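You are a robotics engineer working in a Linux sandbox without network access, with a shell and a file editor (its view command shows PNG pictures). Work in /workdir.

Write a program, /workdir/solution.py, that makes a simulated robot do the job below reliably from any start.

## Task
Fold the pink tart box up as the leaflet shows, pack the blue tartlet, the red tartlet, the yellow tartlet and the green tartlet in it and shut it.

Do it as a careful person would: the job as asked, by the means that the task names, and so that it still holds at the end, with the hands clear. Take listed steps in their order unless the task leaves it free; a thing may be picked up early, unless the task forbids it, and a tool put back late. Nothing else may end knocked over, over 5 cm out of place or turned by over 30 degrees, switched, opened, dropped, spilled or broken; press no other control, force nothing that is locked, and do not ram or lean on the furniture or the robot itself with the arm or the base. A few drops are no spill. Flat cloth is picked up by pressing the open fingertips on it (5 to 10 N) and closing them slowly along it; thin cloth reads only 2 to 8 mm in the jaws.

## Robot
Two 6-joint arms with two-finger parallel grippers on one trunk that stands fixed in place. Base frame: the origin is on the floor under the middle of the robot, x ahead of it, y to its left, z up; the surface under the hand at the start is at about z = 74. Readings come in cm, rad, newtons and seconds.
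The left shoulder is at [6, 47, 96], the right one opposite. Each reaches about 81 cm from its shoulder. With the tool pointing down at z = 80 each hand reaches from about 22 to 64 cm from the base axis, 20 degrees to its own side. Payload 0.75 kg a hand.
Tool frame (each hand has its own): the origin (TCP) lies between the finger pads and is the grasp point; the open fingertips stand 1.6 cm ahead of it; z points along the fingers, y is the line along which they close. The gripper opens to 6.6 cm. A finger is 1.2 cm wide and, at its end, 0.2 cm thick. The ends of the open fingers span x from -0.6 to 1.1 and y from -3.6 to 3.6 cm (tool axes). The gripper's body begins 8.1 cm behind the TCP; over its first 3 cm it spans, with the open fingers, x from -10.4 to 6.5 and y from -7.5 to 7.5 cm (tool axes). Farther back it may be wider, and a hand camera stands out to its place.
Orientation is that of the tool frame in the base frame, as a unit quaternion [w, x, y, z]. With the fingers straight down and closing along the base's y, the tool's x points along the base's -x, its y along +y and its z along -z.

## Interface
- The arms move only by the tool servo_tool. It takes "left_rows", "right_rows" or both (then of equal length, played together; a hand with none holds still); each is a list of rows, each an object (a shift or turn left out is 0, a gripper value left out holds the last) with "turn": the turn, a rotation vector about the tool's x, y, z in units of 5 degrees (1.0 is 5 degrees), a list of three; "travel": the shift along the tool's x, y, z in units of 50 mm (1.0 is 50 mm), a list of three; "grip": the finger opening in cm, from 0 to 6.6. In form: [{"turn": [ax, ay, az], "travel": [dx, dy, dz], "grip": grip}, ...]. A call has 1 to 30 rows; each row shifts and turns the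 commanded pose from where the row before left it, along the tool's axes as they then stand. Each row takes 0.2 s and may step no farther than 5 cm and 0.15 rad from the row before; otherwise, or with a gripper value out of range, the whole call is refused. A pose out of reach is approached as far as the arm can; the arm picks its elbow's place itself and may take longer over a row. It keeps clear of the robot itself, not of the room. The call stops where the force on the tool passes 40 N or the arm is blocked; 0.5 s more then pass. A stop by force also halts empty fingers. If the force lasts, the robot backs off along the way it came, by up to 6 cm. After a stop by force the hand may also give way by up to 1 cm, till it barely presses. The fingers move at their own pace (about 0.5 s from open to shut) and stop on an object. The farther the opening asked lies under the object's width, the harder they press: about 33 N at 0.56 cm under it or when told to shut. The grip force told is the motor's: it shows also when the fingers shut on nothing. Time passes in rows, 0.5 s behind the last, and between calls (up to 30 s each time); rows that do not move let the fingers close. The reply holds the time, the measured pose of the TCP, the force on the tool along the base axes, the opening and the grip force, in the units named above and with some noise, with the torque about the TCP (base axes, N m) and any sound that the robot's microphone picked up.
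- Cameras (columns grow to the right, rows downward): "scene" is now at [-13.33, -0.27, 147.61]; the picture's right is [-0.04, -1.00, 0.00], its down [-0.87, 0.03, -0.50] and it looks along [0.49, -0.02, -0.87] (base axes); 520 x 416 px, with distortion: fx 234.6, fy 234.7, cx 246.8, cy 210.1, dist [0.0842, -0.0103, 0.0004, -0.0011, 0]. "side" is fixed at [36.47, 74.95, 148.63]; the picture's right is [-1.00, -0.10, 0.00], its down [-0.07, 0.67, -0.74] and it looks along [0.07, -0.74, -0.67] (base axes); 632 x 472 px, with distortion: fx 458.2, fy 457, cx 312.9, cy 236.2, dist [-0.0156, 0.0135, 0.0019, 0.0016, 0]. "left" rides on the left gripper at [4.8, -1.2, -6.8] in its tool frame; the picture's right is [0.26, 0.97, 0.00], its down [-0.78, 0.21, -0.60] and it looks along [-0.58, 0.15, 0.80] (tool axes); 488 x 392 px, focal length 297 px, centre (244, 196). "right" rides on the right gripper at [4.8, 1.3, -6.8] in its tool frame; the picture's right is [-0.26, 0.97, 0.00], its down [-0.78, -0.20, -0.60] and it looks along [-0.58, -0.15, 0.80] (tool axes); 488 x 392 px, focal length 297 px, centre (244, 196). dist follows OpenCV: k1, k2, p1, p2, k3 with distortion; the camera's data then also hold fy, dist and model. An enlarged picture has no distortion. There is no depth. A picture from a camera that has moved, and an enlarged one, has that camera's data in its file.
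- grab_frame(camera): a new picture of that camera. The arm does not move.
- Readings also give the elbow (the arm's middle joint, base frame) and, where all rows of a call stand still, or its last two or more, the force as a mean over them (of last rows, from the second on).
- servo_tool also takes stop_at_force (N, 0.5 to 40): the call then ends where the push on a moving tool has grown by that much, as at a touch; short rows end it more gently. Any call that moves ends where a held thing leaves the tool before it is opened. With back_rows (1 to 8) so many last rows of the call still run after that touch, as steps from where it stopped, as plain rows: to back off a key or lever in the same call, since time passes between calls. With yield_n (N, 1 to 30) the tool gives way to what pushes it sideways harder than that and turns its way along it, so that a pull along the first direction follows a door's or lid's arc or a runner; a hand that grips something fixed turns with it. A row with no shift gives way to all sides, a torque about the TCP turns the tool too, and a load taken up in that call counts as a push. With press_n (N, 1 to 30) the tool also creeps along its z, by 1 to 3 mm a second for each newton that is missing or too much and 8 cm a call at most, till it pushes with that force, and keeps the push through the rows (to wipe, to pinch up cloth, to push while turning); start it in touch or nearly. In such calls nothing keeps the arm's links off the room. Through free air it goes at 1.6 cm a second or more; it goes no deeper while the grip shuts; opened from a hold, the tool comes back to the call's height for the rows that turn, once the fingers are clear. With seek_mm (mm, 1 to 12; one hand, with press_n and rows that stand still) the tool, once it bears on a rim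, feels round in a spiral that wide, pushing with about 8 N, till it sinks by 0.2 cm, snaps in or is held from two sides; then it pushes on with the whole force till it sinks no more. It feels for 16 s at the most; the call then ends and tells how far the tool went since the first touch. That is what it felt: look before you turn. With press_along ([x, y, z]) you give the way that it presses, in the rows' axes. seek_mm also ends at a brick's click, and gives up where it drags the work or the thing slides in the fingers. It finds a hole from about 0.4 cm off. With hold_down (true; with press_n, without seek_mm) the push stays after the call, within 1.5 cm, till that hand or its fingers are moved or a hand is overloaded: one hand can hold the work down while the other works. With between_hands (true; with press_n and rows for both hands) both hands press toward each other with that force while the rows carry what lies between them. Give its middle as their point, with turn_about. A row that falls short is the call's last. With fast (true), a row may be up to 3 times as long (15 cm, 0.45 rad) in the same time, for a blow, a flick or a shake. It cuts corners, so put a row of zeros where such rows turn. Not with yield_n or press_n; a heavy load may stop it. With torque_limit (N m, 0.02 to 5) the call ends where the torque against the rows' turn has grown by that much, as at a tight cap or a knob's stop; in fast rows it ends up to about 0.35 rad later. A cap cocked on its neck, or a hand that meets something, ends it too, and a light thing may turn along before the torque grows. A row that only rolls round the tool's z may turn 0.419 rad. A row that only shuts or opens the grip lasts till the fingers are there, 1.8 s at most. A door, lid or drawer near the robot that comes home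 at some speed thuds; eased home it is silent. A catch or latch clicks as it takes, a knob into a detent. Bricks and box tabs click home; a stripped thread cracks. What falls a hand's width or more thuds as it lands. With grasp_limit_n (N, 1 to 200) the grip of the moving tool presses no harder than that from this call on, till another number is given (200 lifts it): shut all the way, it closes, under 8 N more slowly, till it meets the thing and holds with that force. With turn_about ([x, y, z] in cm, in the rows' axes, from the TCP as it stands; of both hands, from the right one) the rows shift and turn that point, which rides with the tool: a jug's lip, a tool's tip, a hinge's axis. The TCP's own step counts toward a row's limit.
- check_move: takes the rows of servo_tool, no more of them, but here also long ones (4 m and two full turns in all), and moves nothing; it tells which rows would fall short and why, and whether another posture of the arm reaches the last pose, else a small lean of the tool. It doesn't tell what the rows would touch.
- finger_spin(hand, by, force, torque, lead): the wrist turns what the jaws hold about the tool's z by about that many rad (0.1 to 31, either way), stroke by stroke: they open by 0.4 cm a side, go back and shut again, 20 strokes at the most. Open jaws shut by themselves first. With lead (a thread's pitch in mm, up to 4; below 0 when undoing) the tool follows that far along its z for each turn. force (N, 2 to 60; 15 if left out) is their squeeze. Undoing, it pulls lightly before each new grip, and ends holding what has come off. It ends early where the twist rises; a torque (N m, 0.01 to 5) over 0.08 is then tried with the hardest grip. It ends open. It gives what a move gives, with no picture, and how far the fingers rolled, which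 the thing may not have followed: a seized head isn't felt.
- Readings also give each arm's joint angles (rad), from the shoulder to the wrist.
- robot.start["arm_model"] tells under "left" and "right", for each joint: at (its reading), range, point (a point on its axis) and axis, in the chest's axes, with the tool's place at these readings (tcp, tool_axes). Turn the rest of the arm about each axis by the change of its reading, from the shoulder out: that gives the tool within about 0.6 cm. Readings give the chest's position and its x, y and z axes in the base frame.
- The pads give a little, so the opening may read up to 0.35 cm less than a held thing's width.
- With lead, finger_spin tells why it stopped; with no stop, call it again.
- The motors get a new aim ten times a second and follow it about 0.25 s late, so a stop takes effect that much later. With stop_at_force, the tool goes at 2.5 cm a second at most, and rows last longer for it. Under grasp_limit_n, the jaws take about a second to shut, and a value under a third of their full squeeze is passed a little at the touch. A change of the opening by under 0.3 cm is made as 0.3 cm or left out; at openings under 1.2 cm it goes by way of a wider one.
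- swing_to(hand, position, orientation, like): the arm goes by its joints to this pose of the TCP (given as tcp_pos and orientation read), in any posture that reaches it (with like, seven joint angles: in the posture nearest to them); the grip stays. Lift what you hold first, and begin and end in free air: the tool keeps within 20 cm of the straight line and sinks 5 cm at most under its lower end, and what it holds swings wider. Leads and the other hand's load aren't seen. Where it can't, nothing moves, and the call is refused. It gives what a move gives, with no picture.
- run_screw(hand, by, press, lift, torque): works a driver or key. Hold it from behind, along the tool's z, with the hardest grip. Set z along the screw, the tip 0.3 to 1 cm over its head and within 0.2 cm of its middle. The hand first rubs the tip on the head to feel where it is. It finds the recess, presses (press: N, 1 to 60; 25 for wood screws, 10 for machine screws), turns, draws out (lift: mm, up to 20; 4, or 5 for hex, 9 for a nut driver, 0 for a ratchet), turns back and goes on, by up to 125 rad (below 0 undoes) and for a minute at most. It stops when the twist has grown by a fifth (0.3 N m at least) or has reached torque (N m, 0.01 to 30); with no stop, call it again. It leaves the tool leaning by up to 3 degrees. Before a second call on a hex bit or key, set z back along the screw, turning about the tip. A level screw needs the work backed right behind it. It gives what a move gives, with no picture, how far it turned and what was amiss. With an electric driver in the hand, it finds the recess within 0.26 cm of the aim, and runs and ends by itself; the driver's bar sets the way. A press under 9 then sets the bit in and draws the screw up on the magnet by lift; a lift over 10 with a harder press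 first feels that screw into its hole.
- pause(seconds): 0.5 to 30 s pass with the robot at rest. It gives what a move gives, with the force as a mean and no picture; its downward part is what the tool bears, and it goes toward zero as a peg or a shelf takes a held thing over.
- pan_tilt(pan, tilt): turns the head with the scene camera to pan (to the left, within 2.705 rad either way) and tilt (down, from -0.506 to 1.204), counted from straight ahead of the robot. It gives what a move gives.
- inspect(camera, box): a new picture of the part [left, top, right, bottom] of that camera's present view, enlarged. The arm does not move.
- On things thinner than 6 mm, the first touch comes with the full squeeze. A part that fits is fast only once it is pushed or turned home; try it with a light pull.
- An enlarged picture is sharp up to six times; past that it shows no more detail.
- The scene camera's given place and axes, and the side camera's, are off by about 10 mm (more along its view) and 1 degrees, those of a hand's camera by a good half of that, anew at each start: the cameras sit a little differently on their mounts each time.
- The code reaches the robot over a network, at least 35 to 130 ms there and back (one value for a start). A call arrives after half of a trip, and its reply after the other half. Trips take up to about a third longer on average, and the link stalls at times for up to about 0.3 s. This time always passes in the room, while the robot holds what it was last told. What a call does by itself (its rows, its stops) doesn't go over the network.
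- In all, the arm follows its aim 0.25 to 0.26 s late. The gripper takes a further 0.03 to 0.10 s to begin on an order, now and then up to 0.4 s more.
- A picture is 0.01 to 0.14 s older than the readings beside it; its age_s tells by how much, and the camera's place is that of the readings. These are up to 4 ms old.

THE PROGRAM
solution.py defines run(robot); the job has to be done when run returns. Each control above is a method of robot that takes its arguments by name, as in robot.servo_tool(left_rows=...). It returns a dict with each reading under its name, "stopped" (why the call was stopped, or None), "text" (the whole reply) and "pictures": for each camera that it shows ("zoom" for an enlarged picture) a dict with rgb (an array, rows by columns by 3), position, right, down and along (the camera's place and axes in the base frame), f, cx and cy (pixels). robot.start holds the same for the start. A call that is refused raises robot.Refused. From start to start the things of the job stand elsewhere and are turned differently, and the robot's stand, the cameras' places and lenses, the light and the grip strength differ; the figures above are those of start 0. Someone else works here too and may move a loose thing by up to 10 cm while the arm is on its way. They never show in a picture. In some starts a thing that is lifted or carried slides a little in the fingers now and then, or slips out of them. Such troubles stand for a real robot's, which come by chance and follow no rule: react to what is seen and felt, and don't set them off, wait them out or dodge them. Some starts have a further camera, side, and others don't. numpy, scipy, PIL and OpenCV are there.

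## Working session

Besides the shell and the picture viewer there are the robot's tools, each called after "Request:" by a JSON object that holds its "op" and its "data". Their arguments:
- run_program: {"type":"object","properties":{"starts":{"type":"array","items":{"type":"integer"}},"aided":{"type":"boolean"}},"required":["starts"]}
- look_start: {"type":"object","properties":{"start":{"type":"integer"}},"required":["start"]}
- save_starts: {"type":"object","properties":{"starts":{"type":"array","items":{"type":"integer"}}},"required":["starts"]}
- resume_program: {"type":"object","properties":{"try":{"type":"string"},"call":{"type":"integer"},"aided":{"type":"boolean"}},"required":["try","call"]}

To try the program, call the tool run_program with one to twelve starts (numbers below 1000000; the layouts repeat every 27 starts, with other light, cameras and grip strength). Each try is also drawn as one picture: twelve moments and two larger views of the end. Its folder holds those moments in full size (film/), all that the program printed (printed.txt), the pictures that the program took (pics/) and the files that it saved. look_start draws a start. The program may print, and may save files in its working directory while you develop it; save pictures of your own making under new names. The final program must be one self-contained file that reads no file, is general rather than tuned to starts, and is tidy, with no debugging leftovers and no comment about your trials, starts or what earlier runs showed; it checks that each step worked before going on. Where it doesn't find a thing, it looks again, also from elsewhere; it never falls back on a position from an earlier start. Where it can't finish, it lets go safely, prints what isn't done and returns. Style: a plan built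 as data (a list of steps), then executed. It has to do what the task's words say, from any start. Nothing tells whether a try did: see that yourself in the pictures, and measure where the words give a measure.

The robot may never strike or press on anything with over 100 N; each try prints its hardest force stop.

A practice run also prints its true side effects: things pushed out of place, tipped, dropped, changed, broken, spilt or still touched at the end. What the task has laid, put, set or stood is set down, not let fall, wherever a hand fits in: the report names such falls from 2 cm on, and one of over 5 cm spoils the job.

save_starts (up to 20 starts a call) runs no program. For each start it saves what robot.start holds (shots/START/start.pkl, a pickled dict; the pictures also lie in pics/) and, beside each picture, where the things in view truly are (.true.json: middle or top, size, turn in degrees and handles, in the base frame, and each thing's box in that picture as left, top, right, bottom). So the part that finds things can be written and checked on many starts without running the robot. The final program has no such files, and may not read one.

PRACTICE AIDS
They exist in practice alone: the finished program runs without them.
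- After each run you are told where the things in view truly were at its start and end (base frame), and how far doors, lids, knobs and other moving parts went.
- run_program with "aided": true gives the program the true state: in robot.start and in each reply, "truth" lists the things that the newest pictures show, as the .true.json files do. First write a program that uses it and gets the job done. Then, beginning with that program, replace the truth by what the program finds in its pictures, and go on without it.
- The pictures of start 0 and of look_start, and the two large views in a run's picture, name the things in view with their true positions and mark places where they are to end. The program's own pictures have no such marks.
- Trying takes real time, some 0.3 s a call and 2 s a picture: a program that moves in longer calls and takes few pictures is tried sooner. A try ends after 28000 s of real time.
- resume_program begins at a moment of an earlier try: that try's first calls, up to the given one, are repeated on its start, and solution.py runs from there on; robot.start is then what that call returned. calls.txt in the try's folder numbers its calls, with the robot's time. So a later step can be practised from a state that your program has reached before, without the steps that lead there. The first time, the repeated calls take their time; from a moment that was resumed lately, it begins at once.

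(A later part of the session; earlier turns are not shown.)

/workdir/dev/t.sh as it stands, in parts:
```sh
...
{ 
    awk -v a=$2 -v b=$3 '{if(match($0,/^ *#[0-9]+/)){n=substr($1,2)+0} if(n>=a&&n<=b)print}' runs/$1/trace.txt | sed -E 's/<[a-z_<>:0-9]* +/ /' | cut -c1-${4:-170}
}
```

```bash
cd /workdir && for s in 351 356 363 355; do echo == $s; awk '/steady/{f=1} f{print}' runs/066_start$s/trace.txt | sed -E 's/<[a-z_<>:0-9]* +/ /' | cut -c1-170 | grep -n -E "lift_lid|hover|settle|look|choose|FAILED|plant|rise" | sed -n 5,24p; done
```

```text
== 351
7:#634 look 39.6,-3.2,360.9 v211/2 err -0.90,-0.35,-1.1  WRONG wt=77(94) iw=93(86) nfe=97(90) ffe=99(90) 0.3s
8:   choose (-1, 90) [ 1.9  0.8 13.5  2.5  5.8  4.3 10.8 32.1]
10:#636 hover:999 L -7.3,21.6,4.2 e0.2,-0.4,0.4 g2.97 P0 F3 |  
11:#637 settle:736 L -7.6,21.9,3.8 e-0.1,-0.1,-0.1 g2.97 P0 F3 |  
12:#638 lift_lid:1445 L -7.7,22.0,3.5 e-0.2,-0.0,-0.3 g0.23 P0 F2 | nw=90 
13:#639 lift_lid:1446 L -7.5,11.8,13.3 e-0.0,0.2,0.1 g0.24 P0 F16 | nw=91 lid=18 box=40.6,-2.8,2 blu=43.6,-4.6,75.7 red=37.3,-5.1,75.7 yel=37.6,0.9,75.7 gre=43.7,1.4,75.7 
14:#640 lift_lid:1447 | lid=19 yel=37.6,1.0,75.7 
15:#641 lift_lid:1449 L -7.2,20.2,8.6 e0.3,0.0,0.6 g3.04 P0 F8 | nw=89 lid=5 box=40.7,-2.8,1 blu=43.7,-4.6,75.7 red=37.4,-5.0,75.7 yel=37.7,1.0,75.7 gre=43.8,1.5,75.7 
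16:#642 lift_lid:1450 L -7.2,17.8,14.0 e0.3,0.1,0.5 g3.04 P0 F5 |  
17:#643 rise:957 L -7.4,17.9,20.0 e0.1,0.2,0.5 g3.04 P0 F3 |  
18:#645 look 39.8,-3.2,360.5 v186/1 err -0.89,-0.35,-0.5 bw=5 lid=7 WRONG wt=77(94) iw=93(86) ffe=99(90) nfe=97(90) 4.2s
19:   FAILED the lid slipped from the fingers @ shut_lid:1513<action:2091<carry_ou
23:#649 rise:957 R 0.4,-6.0,13.5 e0.3,0.2,0.2 g6.50 P0 F4 |  
26:#652 look 39.6,-3.3,359.6 v210/6 err -0.92,-0.39,-0.4 bw=5 lid=7 WRONG wt=77(93) nfe=97(90) iw=93(86) ffe=99(90) 4.0s
27:#653 look 39.6,-3.3,359.6 v210/5 err -0.93,-0.39,-0.4 bw=6 lid=7 WRONG wt=76(93) nfe=97(90) iw=93(86) ffe=99(90) 3.9s
29:#654 look 39.6,-3.3,359.5 v210/3 err -0.94,-0.39,-0.5  WRONG wt=76(93) nfe=97(90) iw=93(86) ffe=99(90) 0.3s
31:#656 hover:999 R -0.1,-6.3,9.1 e-0.1,-0.1,-0.0 g4.99 P0 F6 |  
32:#657 look 39.6,-3.3,359.6 v203/4 err -0.94,-0.38,-0.4  WRONG wt=76(93) iw=92(86) nfe=97(90) ffe=99(90) 0.3s
34:#659 plant:1004 R 0.1,-5.9,6.8 e0.1,0.3,0.7 g5.01 P13 F33 | wt=94 blu=43.5,-4.8,75.7 red=37.2,-5.1,75.7 yel=37.6,1.0,75.7 
35:#660 look 39.6,-3.2,359.5 v198/2 err -0.89,-0.35,-0.5  WRONG wt=76(94) iw=93(86) nfe=97(90) ffe=99(90) 0.3s
== 356
7:#616 settle:736 L -0.1,-6.2,7.4 e-0.1,0.1,0.4 g5.14 P0 F4 |  
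8:#617 plant:1004 L -0.0,-5.9,6.4 e-0.0,0.3,0.3 g5.18 P13 F27 | wt=93 iw=87 bw=1 red=41.7,-1.2,75.7 
9:#618 look 39.7,2.9,178.1 v216/5 err 0.81,-0.12,0.1  WRONG wt=83(93) iw=96(87) 0.3s
10:   choose (-1, -90) [ 2.   0.9 13.5 13.5  3.2  3.9 10.3 29.2]
12:#620 hover:999 R -7.8,22.2,4.1 e-0.3,0.1,0.4 g2.98 P0 F4 | iw=86 blu=35.9,-1.3,75.7 
13:#621 settle:736 R -7.6,21.9,3.7 e-0.1,-0.2,-0.0 g2.98 P0 F7 |  
14:#622 lift_lid:1445 R -7.6,21.9,3.7 e-0.1,-0.2,-0.0 g0.24 P0 F7 | nw=91 box=39.0,3.0,178 yel=41.9,4.5,75.7 gre=35.1,5.2,75.7 
15:#623 lift_lid:1446 R -7.4,11.7,13.1 e0.1,0.2,-0.1 g0.24 P0 F18 | nw=90 lid=25 gre=35.1,5.1,75.7 
16:#624 lift_lid:1447 | blu=36.0,-1.3,75.7 red=41.9,-1.2,75.7 
17:#625 lift_lid:1449 R -7.2,20.0,8.9 e0.3,-0.2,0.9 g3.05 P0 F8 | nw=89 lid=6 box=39.1,2.9,179 blu=36.0,-1.4,75.7 yel=41.9,4.4,75.7 
18:#626 lift_lid:1450 R -7.2,17.7,14.2 e0.3,-0.0,0.7 g3.05 P0 F5 |  
19:#627 rise:957 R -7.2,17.6,20.4 e0.3,-0.1,0.9 g3.05 P0 F5 |  
20:#629 look 39.9,2.8,178.8 v173/19 err 0.77,-0.07,-0.2 bw=5 lid=8 WRONG wt=83(94) iw=96(86) nw=97(89) 4.5s
21:   FAILED the lid slipped from the fingers @ shut_lid:1513<action:2091<carry_ou
25:#633 rise:957 L 0.2,-6.0,14.1 e-0.0,0.2,0.8 g6.46 P0 F5 |  
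28:#636 look 39.7,3.1,179.8 v215/6 err 0.79,-0.16,-0.2 bw=5 lid=9 WRONG wt=82(93) iw=96(86) ffe=94(90) 3.3s
29:#637 look 39.7,3.1,179.8 v212/5 err 0.78,-0.17,-0.2 bw=5 lid=8 WRONG wt=82(93) iw=96(86) ffe=94(90) 4.1s
31:#638 look 39.7,3.1,179.8 v211/5 err 0.78,-0.17,-0.2  WRONG wt=82(93) iw=96(86) ffe=94(90) 0.2s
33:#640 hover:999 L -0.1,-6.3,9.1 e-0.1,-0.1,-0.0 g5.16 P0 F6 |  
34:#641 look 39.7,3.1,179.8 v206/3 err 0.80,-0.15,-0.2  WRONG wt=82(93) iw=96(86) ffe=94(90) 0.3s
== 363
7:   choose (-1, 90) [ 1.8  0.9 13.5  1.9  5.9  4.3  9.8 31. ]
9:#556 hover:999 L -7.5,21.9,4.3 e-0.0,-0.1,0.5 g3.12 P0 F4 | iw=86 
10:#557 settle:736 L -7.6,22.1,3.6 e-0.1,0.1,-0.1 g3.12 P0 F7 |  
11:#558 lift_lid:1445 L -7.5,22.1,3.5 e-0.0,0.1,-0.2 g0.25 P0 F6 | nw=91 lid=5 box=39.7,-2.7,2 blu=43.0,-4.3,75.7 yel=36.1,1.3,75.7 gre=42.6,1.7,75.7 
12:#559 lift_lid:1446 L -7.5,11.8,12.7 e-0.0,0.3,-0.6 g0.25 P0 F16 | lid=34 red=36.6,-4.7,75.7 
13:#560 lift_lid:1447 | box=39.8,-2.7,2 blu=43.1,-4.3,75.7 gre=42.7,1.7,75.7 
14:#561 lift_lid:1449 L -7.2,19.9,8.9 e0.3,-0.3,0.9 g3.05 P0 F8 | nw=89 lid=7 blu=43.1,-4.2,75.7 red=36.6,-4.6,75.7 yel=36.2,1.3,75.7 
15:#562 lift_lid:1450 L -7.4,17.7,14.2 e0.1,-0.0,0.7 g3.05 P0 F3 |  
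16:#563 rise:957 L -7.5,17.6,20.0 e-0.0,-0.1,0.5 g3.05 P0 F4 |  
17:#565 look 39.8,-2.8,361.8 v187/4 err 0.04,-0.08,-0.2 bw=3 lid=11 WRONG wt=79(94) iw=94(86) nfe=95(90) 4.2s
18:   FAILED the lid slipped from the fingers @ shut_lid:1513<action:2091<carry_ou
22:#569 rise:957 R -0.2,-6.3,12.7 e-0.4,-0.2,-0.6 g6.45 P0 F5 |  
25:#572 look 39.9,-2.8,361.6 v214/3 err 0.06,-0.12,-0.4 bw=3 lid=11 WRONG wt=79(93) nfe=95(90) iw=94(86) 3.7s
26:#573 look 39.8,-2.8,361.6 v213/2 err 0.04,-0.13,-0.4 bw=3 lid=11 WRONG wt=79(93) nfe=95(90) iw=94(86) 5.0s
28:#574 look 39.9,-2.8,361.5 v214/3 err 0.05,-0.13,-0.5  WRONG wt=79(93) nfe=95(90) iw=94(86) 0.3s
30:#576 hover:999 R -0.1,-6.3,9.0 e-0.1,-0.1,-0.1 g4.96 P0 F4 |  
31:#577 look 39.9,-2.8,361.6 v206/3 err 0.05,-0.13,-0.4  WRONG wt=79(93) iw=94(86) nfe=95(90) 0.2s
33:#579 settle:736 R -0.1,-6.1,7.3 e-0.1,0.1,0.2 g4.96 P0 F7 |  
34:#580 plant:1004 R -0.0,-5.8,6.2 e-0.0,0.4,0.1 g4.96 P13 F24 | wt=94 
35:#581 look 39.9,-2.8,361.5 v199/4 err 0.06,-0.11,-0.5  WRONG wt=79(94) iw=94(86) nfe=95(90) 0.3s
== 355
7:#605 settle:736 R -0.3,-6.2,6.8 e-0.3,0.0,-0.3 g4.95 P0 F3 |  
8:#606 settle:736 R -0.2,-6.3,7.0 e-0.2,-0.0,-0.1 g4.95 P0 F4 |  
9:#607 plant:1004 R -0.1,-6.2,6.3 e-0.1,0.0,0.2 g4.96 P13 F22 | wt=91 iw=90 gre=36.4,1.0,75.7 
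10:#608 look 39.3,-2.7,-1.4 v202/2 err 0.08,0.47,0.6  WRONG wt=82(91) iw=95(90) 0.2s
11:   choose (-1, 90) [ 1.9  1.1 13.5  2.7  5.8  4.3 12.2 29.7]
13:#610 hover:999 L -7.5,22.0,3.9 e-0.0,0.0,-0.2 g2.96 P0 F3 |  
14:#611 lift_lid:1445 L -7.7,22.1,3.6 e-0.2,0.1,-0.5 g0.24 P0 F2 | nw=88 
15:#612 lift_lid:1446 L -7.7,11.8,13.0 e-0.2,0.3,-0.3 g0.24 P0 F15 | nw=91 iw=86 lid=26 box=39.3,-3.2,-2 yel=42.8,1.1,75.7 
16:#613 lift_lid:1447 | yel=42.8,1.0,75.7 
17:#614 lift_lid:1449 L -7.5,20.0,8.2 e0.0,-0.2,0.2 g3.04 P0 F8 | nw=90 lid=8 red=42.5,-5.3,75.7 
18:#615 lift_lid:1450 L -7.7,18.0,13.2 e-0.2,0.3,-0.3 g3.04 P0 F6 | gre=36.5,1.0,75.7 
19:#616 rise:957 L -7.6,17.7,19.2 e-0.1,0.0,-0.3 g3.04 P0 F4 |  
20:#618 look 39.4,-2.8,-1.6 v175/5 err 0.07,0.43,0.4 bw=5 lid=10 WRONG wt=81(94) iw=96(86) 4.1s
21:   choose None [ 2.1  2.8  7.7  2.   8.6  0.7 24.7 20.3]
23:#621 hover:999 L -0.3,34.7,2.2 e-0.3,0.2,-0.3 g0.00 P0 F6 | gre=36.5,0.9,75.7 
31:#631 look 39.5,-2.8,-1.4 v110/3 err 0.07,0.47,0.6 lid=59 flap=58 WRONG wt=81(95) iw=96(86) 1.9s
40:#640 rise:957 L 0.0,6.1,22.2 e0.0,0.2,-0.2 g6.21 P0 F5 R -0.4,-12.4,23.4 e-0.4,-0.1,0.2 g4.95 P0 F5 | fw=102 
44:#644 look 39.9,-3.7,-0.7 v143/1 err 0.07,0.47,0.3 bw=88 lid=92 WRONG wt=81(93) iw=96(87) 3.4s
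45:#645 look 39.9,-3.7,-0.7 v143/1 err 0.09,0.47,0.3 flap=97 WRONG wt=81(93) iw=96(87) flap=97(86) 0.9s
```

```bash
cd /workdir && for r in 061 066; do echo == $r; for d in runs/${r}_start*; do echo -n "$(basename $d): "; awk '/lift_lid/{f=1} f&&/look/{print; exit}' $d/trace.txt | grep -oE "bw=[-0-9]+ lid=[-0-9]+" | tr '\n' ' '; awk '/lift_lid/{n++; if(n==2||n==3||n==4){match($0,/lid=[0-9]+/); a=RSTART?substr($0,RSTART,RLENGTH):"-"; match($0,/bw=[0-9]+/); b=RSTART?substr($0,RSTART,RLENGTH):"-"; printf "[%s %s] ",a,b}}' $d/trace.txt; echo; done; done; echo; awk '/raise_back/{f=1} f{print; n++} n>26{exit}' runs/066_start355/trace.txt | sed -E 's/<[a-z_<>:0-9]* +/ /' | cut -c1-170
```

```text
== 061
061_start298: bw=15 lid=11 [- -] [- -] [- -] 
061_start299: bw=9 lid=15 [- -] [- -] [- -] 
061_start300: bw=16 lid=10 [- -] [- -] [- -] 
061_start302: bw=15 lid=13 [- -] [- -] [- -] 
061_start303: bw=20 lid=6 [- -] [- -] [- -] 
061_start304: bw=17 lid=12 [- -] [- -] [- -] 
061_start305: bw=14 lid=17 [- -] [- -] [- -] 
061_start306: bw=19 lid=7 [- -] [- -] [- -] 
061_start307: bw=17 lid=9 [- -] [- -] [- -] 
061_start310: bw=16 lid=15 [- -] [- -] [- -] 
061_start317: bw=19 lid=6 [- -] [- -] [- -] 
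061_start320: bw=18 lid=8 [- -] [- -] [- -] 
== 066
066_start351: bw=5 lid=7 [- -] [- -] [- -] 
066_start353: bw=5 lid=11 [- -] [- -] [- -] 
066_start355: bw=5 lid=10 [- -] [- -] [lid=26 -] 
066_start356: bw=5 lid=8 [- -] [- -] [- -] 
066_start357: 
066_start358: bw=5 lid=11 [- -] [- -] [- -] 
066_start360: bw=5 lid=10 [- -] [- -] [- -] 
066_start363: bw=3 lid=11 [- -] [- -] [lid=5 -] 
066_start367: 
066_start371: bw=4 lid=11 [- -] [- -] [- -] 
066_start374: bw=5 lid=16 [- -] [- -] [- -] 
066_start375: bw=4 lid=11 [- -] [- -] [lid=5 -] 

#365 hover:999 L 0.2,31.2,1.4 e-0.2,-0.1,0.2 g6.31 P0 F4 |  
#366 settle:736 L 0.7,31.3,1.2 e0.3,-0.0,0.1 g6.31 P0 F7 |  
#367 settle:736 L 0.7,31.0,1.7 e0.3,-0.3,0.5 g6.31 P0 F6 |  
#368 settle:736 L 0.4,31.2,1.2 e0.0,-0.1,0.0 g6.31 P0 F4 |  
#369 pry:1147 L 0.3,31.2,0.4 e-0.1,0.7,0.2 g6.36 P6 F35 |  
#370 pry:1149 L 0.4,31.1,0.4 e-0.0,0.5,0.2 g6.12 P4 F30 | box=39.9,-2.4,0 
#371 pry:1152 L 0.5,30.9,0.6 e0.1,0.3,0.2 g5.81 P4 F23 | flap=5 
#372 pry:1152 L 0.5,30.8,0.9 e0.1,0.3,0.2 g5.76 P4 F23 | flap=13 
#373 pry:1152 L 0.5,30.4,1.9 e0.2,0.2,0.1 g5.53 P4 F18 | flap=37 box=39.9,-2.5,0 
#374 pry:1153 |  
#375 pry:1155 L 0.6,30.7,2.1 e0.2,-0.2,0.3 g6.22 P1 F7 | flap=17 
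#376 pry:1156 L 0.6,31.1,0.5 e0.2,-0.2,0.3 g6.26 P0 F5 |  
#377 raise_back:1385 L -0.0,32.5,1.4 e-0.2,-0.4,-0.1 g3.88 P0 F6 |  
#378 raise_back:1386 L 0.6,30.6,3.1 e0.2,0.3,0.0 g1.68 P0 F7 | flap=40 
#379 raise_back:1391 L 0.9,30.1,3.6 e0.6,-0.2,0.5 g0.24 P0 F2 | flap=57 box=40.0,-2.5,-1 
#380 raise_back:1392 L 0.0,0.3,21.4 e-0.3,-0.2,-0.0 g0.19 P0 F16 | flap=-42 bw=86 
#382 look 40.1,-2.0,-0.6 v111/19 err 0.05,0.52,0.4 bw=87 lid=35 WRONG flap=-28(-43) wt=84(89) 5.6s
#383 raise_back:1396 L 0.5,30.3,2.7 e0.1,-0.0,0.4 g0.24 P0 F19 | flap=58 box=40.1,-2.5,-2 
#384 raise_back:1397 | flap=57 
   #385 servo_tool ["left hand out of reach, approached as far as the arm can: row 1 (row 1: the arm can't take that pose from this posture; short by 0.0 cm and 0.052 rad
#388 raise_back:1398 L 0.1,33.4,6.4 e-0.3,0.2,-0.7 g4.96 P0 F8 R -0.2,-0.2,0.3 e0.1,-0.0,-0.1 g0.00 P14 F21 | flap=31 box=40.0,-2.4,-1 
#388 raise_back:1398 L 0.1,33.4,6.4 e-0.3,0.2,-0.7 g4.96 P0 F8 |  
#389 rise:957 L 0.2,33.3,22.1 e-0.2,0.2,-0.5 g4.96 P0 F4 | bw=1 
#390 travel:972 L -8.4,43.7,22.2 e-0.2,0.1,-0.3 g4.96 P0 F5 |  
#391 look 40.1,-2.1,-0.8 v207/1 err 0.08,0.35,0.2 bw=0 lid=6 flap=32 WRONG wt=84(89) 5.2s
13 #353 t804 k wall and the lid  bw=0(1) lid=6(-0) 40.1,-2.1,-1 
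#393 look 40.1,-2.0,-0.8 v207/1 err 0.07,0.35,0.2  WRONG wt=83(89) 0.2s
```

```bash
cd /workdir && for s in 357 367; do echo == $s; awk '/^12 #/{f=1} f{print} /^13 #/{exit}' runs/066_start$s/trace.txt | sed -E 's/<[a-z_<>:0-9]* +/ /' | grep -v -E "settle|travel|rise:" | cut -c1-190 | head -52; done; grep -h "^16 " runs/066_*/log.txt
```

```text
== 357
12 #289 t666  and lock its tabs  frw=90(90) wt=86(88) iw=94(91) bw=0(0) 39.8,-4.3,2 
#325 look 39.8,-4.3,1.7 v232/8 err 0.00,-0.23,0.7  WRONG nfe=94(90) ffe=96(90) 0.4s
#326 look 39.8,-4.3,1.7 v232/6 err 0.02,-0.24,0.7  WRONG nfe=94(90) ffe=96(90) 0.3s
   choose (0, -20, -90) [ 2.4  2.4 12.8  6.1 29.1  1.5 24.5 17.3]
#328 hover:999 R 0.3,-0.4,1.4 e0.3,-0.3,-0.1 g0.00 P0 F3 |  
#330 look 39.8,-4.3,1.7 v207/0 err 0.01,-0.24,0.7  WRONG ffe=96(90) nfe=94(90) 0.2s
#331 plant:1004 R -0.1,-0.2,0.1 e-0.1,-0.1,-0.3 g0.00 P14 F16 |  
#332 look 39.8,-4.3,1.7 v209/2 err 0.03,-0.20,0.7  WRONG nfe=94(90) ffe=96(90) 0.3s
#333 slide:1087 R -0.3,2.3,0.1 e-0.3,0.1,-0.3 g0.00 P14 F16 | box=39.7,-1.8,1 
#334 look 39.7,-2.0,1.5 v211/2 err 0.01,-0.19,0.5  WRONG iw=95(91) nfe=94(90) ffe=96(90) 0.3s
   choose (-10, 0, 0) [ 1.2  0.9  9.  12.6  2.2  2.  21.7 14.1]
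#336 hover:999 L 0.3,31.1,1.4 e-0.1,-0.2,0.2 g6.34 P0 F4 |  
#338 pry:1147 L 0.4,31.1,0.2 e0.0,0.6,0.1 g6.17 P6 F22 |  
#339 pry:1149 L 0.4,31.1,0.2 e0.0,0.6,0.1 g6.17 P9 F24 |  
#340 pry:1152 L 0.4,30.9,0.4 e0.0,0.4,0.0 g5.83 P9 F23 | flap=5 
#341 pry:1152 L 0.4,30.8,0.8 e0.1,0.3,0.0 g5.78 P9 F23 | flap=13 
#342 pry:1152 L 0.4,30.4,1.7 e0.1,0.3,-0.1 g5.42 P9 F24 | flap=36 
#343 pry:1153 |  
#344 pry:1155 L 0.7,30.7,2.3 e0.3,-0.2,0.5 g6.31 P1 F9 | flap=16 box=39.7,-1.9,1 
#345 pry:1156 L 0.6,30.9,0.9 e0.2,-0.4,0.7 g6.31 P0 F8 |  
#346 raise_back:1385 L 0.4,32.5,1.6 e0.2,-0.3,0.1 g4.02 P0 F4 |  
#347 raise_back:1386 L 0.8,30.6,3.5 e0.4,0.3,0.4 g1.69 P0 F7 | flap=38 box=39.8,-1.9,1 
#348 raise_back:1391 L 1.1,30.4,3.9 e0.7,0.0,0.8 g0.43 P0 F2 | flap=49 
#349 raise_back:1392 L 0.6,0.7,21.1 e0.2,0.2,-0.3 g0.24 P0 F14 | flap=-41 bw=77 box=39.7,-1.9,1 
#351 look 39.7,-1.9,1.9 v115/14 err -0.11,-0.01,0.9 bw=80 lid=44 WRONG flap=-36(-41) iw=95(91) nfe=94(90) ffe=96(90) 5.5s
#352 raise_back:1396 L 0.6,30.4,2.6 e0.2,0.0,0.3 g0.27 P0 F15 | flap=59 box=39.7,-1.8,2 
#353 raise_back:1397 | flap=57 box=39.7,-1.9,2 
#354 raise_back:1398 L 0.7,32.9,7.7 e0.3,-0.2,0.6 g4.99 P0 F8 | flap=31 
#357 look 39.7,-2.1,1.8 v211/2 err -0.05,-0.16,-0.2 bw=0 lid=6 flap=32 WRONG iw=95(91) nfe=94(90) ffe=96(90) 4.8s
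   FAILED the lid did not follow the hand @ raise_back:1403<action:2091<carry_
#358 open_by:987 L -6.2,44.1,23.0 e-0.2,0.1,0.5 g6.43 P0 F4 R -0.0,0.0,0.2 e-0.2,0.1,-0.3 g1.54 P0 F5 | bw=2 box=39.8,-1.8,2 
#359 ease_off:990 L -6.3,44.1,23.6 e-0.2,0.1,0.4 g6.43 P0 F6 R 0.6,0.4,1.8 e0.1,0.0,-0.1 g1.51 P0 F9 |  
#360 open_by:987 L -6.3,44.1,23.5 e-0.2,0.1,0.4 g6.43 P0 F6 R 0.7,0.5,1.9 e0.2,0.2,0.1 g6.60 P0 F9 |  
#363 look 39.8,-2.1,1.8 v232/8 err -0.03,-0.26,-0.2  WRONG nfe=94(90) iw=95(91) ffe=96(90) 0.4s
#364 look 39.8,-2.1,1.8 v232/8 err -0.03,-0.26,-0.2  WRONG nfe=94(90) iw=95(91) ffe=96(90) 0.2s
   choose (0, -20, -90) [ 2.5  2.2 12.9  5.7 27.6  1.5 24.4 17.1]
#366 hover:999 R -0.1,-0.2,1.4 e-0.1,-0.1,-0.0 g0.00 P0 F4 |  
#367 look 39.8,-2.1,1.8 v207/2 err -0.02,-0.26,-0.2  WRONG iw=96(91) nfe=94(90) ffe=96(90) 0.2s
#368 plant:1004 R -0.1,-0.2,0.1 e-0.1,-0.1,-0.3 g0.00 P14 F17 |  
#369 look 39.8,-2.1,1.9 v211/2 err -0.03,-0.26,-0.1  WRONG iw=96(91) nfe=94(90) ffe=96(90) 0.3s
   again frw=90 wt=85 iw=96 bw=1 lid=6 flap=32 fs=90 ns=89 ffe=96 fbe=93 nfe=94 nbe=92
   choose (-10, 0, 0) [ 1.2  0.9  8.9 12.6  2.1  2.  21.5 14.2]
#371 hover:999 L 0.5,31.4,1.2 e0.1,0.1,0.0 g6.43 P0 F5 |  
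#372 pry:1147 L 0.5,31.2,0.2 e0.2,0.6,0.1 g6.25 P6 F20 | lid=0 
#373 pry:1149 L 0.6,31.1,0.2 e0.2,0.6,0.1 g6.24 P10 F23 |  
#374 pry:1152 L 0.5,30.3,0.4 e0.1,-0.2,-0.0 g4.59 P10 F15 | flap=40 
#375 pry:1152 L 0.5,30.2,0.7 e0.1,-0.3,-0.1 g4.33 P10 F14 | flap=51 
#376 pry:1152 L 0.5,30.3,1.2 e0.2,0.1,-0.6 g3.34 P10 F15 | flap=72 
#377 pry:1153 |  
#378 pry:1155 L 0.8,30.6,2.3 e0.4,-0.3,0.5 g6.30 P1 F10 | flap=40 lid=1 
#379 pry:1156 L 0.6,30.9,0.9 e0.3,-0.4,0.6 g6.30 P0 F8 | lid=2 
#381 look 39.7,-2.1,1.8 v210/2 err -0.07,-0.21,-0.2 flap=41 WRONG iw=96(91) nfe=94(90) ffe=96(90) 1.6s
== 367
12 #285 t618  and lock its tabs  frw=90(90) wt=86(82) iw=94(97) bw=0(-0) 39.2,-4.2,358 
#319 look 39.2,-4.2,358.4 v232/8 err -0.10,0.09,0.4  WRONG nfe=96(90) ffe=95(90) 0.3s
#320 look 39.2,-4.2,358.4 v234/5 err -0.08,0.08,0.4  WRONG nfe=96(90) ffe=95(90) 0.3s
   choose (0, -20, -90) [ 2.3  2.4 13.3  5.4 29.   1.5 22.8 20.6]
#322 hover:999 R -0.1,-0.1,1.2 e-0.1,-0.0,-0.2 g0.00 P0 F3 |  
#325 look 39.2,-4.2,358.4 v208/4 err -0.10,0.08,0.4  WRONG ffe=95(90) nfe=96(90) 0.3s
#326 plant:1004 R 0.1,-0.0,0.4 e0.1,0.0,0.0 g0.00 P14 F18 |  
#327 look 39.2,-4.2,358.4 v208/3 err -0.06,0.14,0.4  WRONG ffe=95(90) nfe=96(90) 0.3s
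#328 slide:1087 R 0.6,2.2,0.5 e0.1,0.2,0.0 g0.00 P14 F19 | box=39.9,-2.1,-2 
#329 look 39.8,-2.0,358.6 v207/2 err -0.10,0.13,0.6  WRONG ffe=95(90) nfe=96(90) 0.3s
   choose (-10, 0, 0) [ 1.3  0.9  9.3 12.9  2.2  2.  22.5 18. ]
#331 hover:999 L 0.5,31.4,1.2 e0.1,0.1,-0.0 g6.30 P0 F3 |  
#332 pry:1147 L 0.5,31.3,0.4 e0.1,0.7,0.2 g6.36 P6 F31 |  
#333 pry:1149 L 0.6,31.2,0.5 e0.2,0.6,0.3 g6.15 P5 F26 |  
#334 pry:1152 L 0.7,31.0,0.7 e0.3,0.4,0.3 g5.79 P5 F23 | flap=4 
#335 pry:1152 L 0.7,30.9,1.1 e0.3,0.4,0.3 g5.73 P5 F16 | flap=12 
#336 pry:1152 L 0.7,30.0,1.6 e0.4,-0.1,-0.2 g3.45 P5 F7 | flap=2 
#337 pry:1153 |  
#338 pry:1155 L 0.7,30.6,2.2 e0.4,-0.3,0.4 g6.33 P1 F9 |  
#339 pry:1156 L 0.3,30.8,0.7 e-0.0,-0.5,0.4 g6.33 P0 F8 |  
#341 look 39.8,-2.0,358.3 v207/2 err -0.09,0.09,0.3 flap=2 WRONG iw=93(97) ffe=95(90) nfe=96(90) 0.9s
#343 hover:999 L 0.4,31.4,1.4 e-0.0,0.1,0.2 g6.33 P0 F4 |  
#347 pry:1147 L 0.4,31.2,0.4 e0.0,0.7,0.2 g6.39 P6 F24 | flap=3 
#348 pry:1149 L 0.4,31.2,0.4 e0.0,0.7,0.2 g6.39 P8 F26 |  
#349 pry:1152 L 0.4,31.0,0.6 e0.0,0.4,0.2 g5.88 P8 F25 | flap=6 
#350 pry:1152 L 0.4,30.9,1.0 e0.1,0.4,0.2 g5.82 P8 F24 | flap=15 
#351 pry:1152 L 0.5,30.5,2.0 e0.2,0.3,0.2 g5.49 P8 F26 | flap=39 
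#352 pry:1153 |  
#353 pry:1155 L 0.6,30.6,2.2 e0.3,-0.3,0.4 g6.27 P1 F6 | flap=18 
#354 pry:1156 L 0.6,31.1,0.6 e0.2,-0.2,0.3 g6.33 P0 F8 |  
#355 raise_back:1385 L -0.0,32.4,1.5 e-0.2,-0.4,-0.1 g3.99 P0 F5 |  
#356 raise_back:1386 L 0.4,30.2,3.2 e-0.0,-0.2,0.2 g1.62 P0 F7 | flap=29 
   #357 servo_tool ['stopped in row 4 (right hand): the force on the tool passed its limit at 40 N (the readings are from after the stop); the commanded pose is now the measured one']
   FAILED a move was cut short: stopped in row 4 (right hand): the force on the tool passed its limit at 40 N (the readings are from after the stop); the commanded pose is now the measured o
#357 raise_back:1391 L 0.3,29.6,3.5 e0.0,0.0,0.0 g0.30 P0 F1 | flap=49 lid=5 box=39.8,-1.9,-2 
#358 open_by:987 L 0.4,29.5,3.6 e0.1,-0.1,0.1 g1.80 P0 F3 R 0.2,0.3,0.8 e0.1,0.1,0.3 g1.53 P0 F4 | flap=26 box=39.4,-2.7,-3 t1 
#359 ease_off:990 L 0.9,29.4,4.5 e0.1,-0.1,0.1 g1.80 P0 F7 R 0.6,0.7,2.4 e0.2,0.2,0.5 g1.53 P0 F4 | flap=25 lid=4 box=39.5,-2.8,-4 t2 
#360 open_by:987 L 0.8,29.4,4.5 e0.1,-0.1,0.0 g6.60 P0 F1 R 0.8,0.9,2.7 e0.4,0.4,0.8 g6.60 P0 F4 | flap=23 bw=2 box=39.5,-2.9,-4 
#364 look 39.4,-2.9,356.4 v224/14 err -0.10,0.19,0.4  WRONG flap=12(22) nfe=96(90) iw=93(97) ffe=95(90) 0.2s
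#365 look 39.4,-2.9,356.4 v232/4 err -0.09,0.16,0.4  WRONG flap=17(22) nfe=96(90) iw=93(97) ffe=95(90) 0.2s
   choose ((0, 1), 10, 0) [ 3.1  1.7 14.8 19.7 22.2  1.2 19.8 22.1]
#367 hover:999 R 0.1,0.9,1.8 e0.1,-0.1,0.4 g0.00 P0 F3 |  
   choose ((0, 22), 10, 0) [ 1.6  3.2 14.8 20.   2.6  2.8 23.2 20.7]
#372 hover:999 L -0.0,22.1,0.9 e-0.0,0.1,-0.4 g0.00 P0 F4 |  
#375 look 39.4,-3.0,356.4 v187/3 err -0.09,0.14,0.4  WRONG iw=93(97) nfe=96(90) 0.2s
#376 drag:1076 L -1.6,23.0,1.6 e0.0,0.1,0.2 g0.00 P0 F7 R -0.0,2.2,1.5 e-0.3,0.2,0.2 g0.00 P0 F5 | box=39.5,-1.8,0 
#377 look 39.5,-1.7,360.2 v192/5 err -0.04,0.07,0.2  WRONG iw=92(97) nfe=96(90) 0.3s
#381 look 39.5,-1.7,360.2 v233/3 err -0.05,0.06,0.2  WRONG nfe=97(90) iw=92(97) ffe=95(90) 0.3s
   choose (0, -20, -90) [ 2.5  2.1 13.4  5.2 27.7  1.5 23.5 20.3]
#383 hover:999 R -0.4,0.0,1.2 e-0.4,0.1,-0.2 g0.00 P0 F3 |  
#385 look 39.4,-1.7,360.1 v208/3 err -0.06,0.06,0.1  WRONG iw=92(97) nfe=97(90) ffe=95(90) 0.3s
#386 plant:1004 R 0.2,-0.0,0.5 e0.1,0.0,0.0 g0.00 P14 F17 |  
16 #483 t1016 crease the flap  flap=60(58) 39.7,-2.2,359 
16 #488 t1035 crease the flap  flap=62(60) 39.7,-2.3,360 
16 #456 t972 crease the flap  flap=61(58) 39.6,-1.8,-3 
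16 #467 t1002 crease the flap  flap=61(58) 40.0,2.2,179 
16 #436 t898 crease the flap  flap=61(58) 39.8,2.7,179 
16 #460 t1023 crease the flap  flap=61(58) 40.0,-2.8,-2 
16 #380 t880 crease the flap  flap=62(60) 39.3,-1.8,360 
16 #559 t1167 crease the flap  flap=62(59) 38.6,-2.0,360 
16 #517 t1100 crease the flap  flap=62(60) 39.5,-2.2,1 
16 #432 t948 crease the flap  flap=62(60) 39.1,-2.2,359 
```

```bash
cd /workdir && for d in runs/066_start*; do echo -n "$(basename $d): "; grep -A1 "raise_back:1392" $d/trace.txt | sed -E 's/<[a-z_<>:0-9]* +/ /' | grep -oE "e[-0-9.,]+ g|F[0-9]+ \||bw=[-0-9]+( lid=[-0-9]+)?" | tr '\n' ' '; echo; done; sed -n 1,12p dev/sim.py | cut -c1-200; grep -n "FROM\|TO" dev/sim.py | head; ls *.pkl dev/*.pkl sim 2>/dev/null | head -30
```

```text
066_start351: e-0.2,0.4,-0.1 g F17 | bw=90 bw=91 lid=28 
066_start353: e0.7,0.7,-0.0 g F13 | bw=90 bw=91 lid=27 
066_start355: e-0.3,-0.2,-0.0 g F16 | bw=86 bw=87 lid=35 
066_start356: e0.3,0.2,-0.5 g F20 | bw=90 bw=91 lid=30 
066_start357: e0.2,0.2,-0.3 g F14 | bw=77 bw=80 lid=44 e0.3,0.2,-0.3 g F17 | bw=77 bw=78 lid=46 e0.0,0.0,-0.8 g F20 | bw=90 bw=91 lid=29 
066_start358: e0.2,0.7,-0.7 g F20 | bw=90 bw=91 lid=26 
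066_start360: e-0.3,-0.0,-0.8 g F20 | bw=90 bw=91 lid=31 
066_start363: e-0.2,0.2,-0.6 g F15 | bw=81 bw=83 lid=41 
066_start367: e0.0,0.6,-0.3 g F12 | bw=90 bw=91 lid=27 
066_start371: e0.1,0.1,-0.0 g F14 | bw=82 bw=84 lid=38 
066_start374: e-0.7,0.0,-0.8 g F20 | bw=90 bw=91 lid=30 
066_start375: e0.1,0.2,-0.0 g F16 | bw=90 bw=91 lid=28 
"""my own MuJoCo stand-in for robot and box, built from measurements: for checking choreography offline"""
import sys,os,pickle,json,runpy,glob,numpy as np,cv2,mujoco
sys.path.insert(0,'/workdir/dev')
from kin import *
exec(open('/workdir/dev/blank.py').read())
ENV=lambda k,d:float(os.environ.get(k,d))
def rect(x0,x1,y0,y1): return [(x0,y0),(x1,y0),(x1,y1),(x0,y1)]
PAN=[('box',None,(0,0),None,rect(-8.16,8.16,-8.16,8.16),0)]
for s,n in((-1,'left'),(1,'right')):
    PAN.append((n+' side','box',(s*8.16,0),(0,-s,0),rect(s*8.16,s*13.87,-7.82,7.82),15.6))
    for e,m in((-1,'front'),(1,'back')):
        PAN.append((f'{n} {m} ear',n+' side',(s*11,e*7.82),(e,0,0),[(s*x,e*y) for x,y in((8.35,7.82),(13.7,7.82),(13.7,11.7),(12.7,13.7),(8.35,13.7))],5.4))
133:                s.go(.6); return s.reply(why,'STOP '+why)
```

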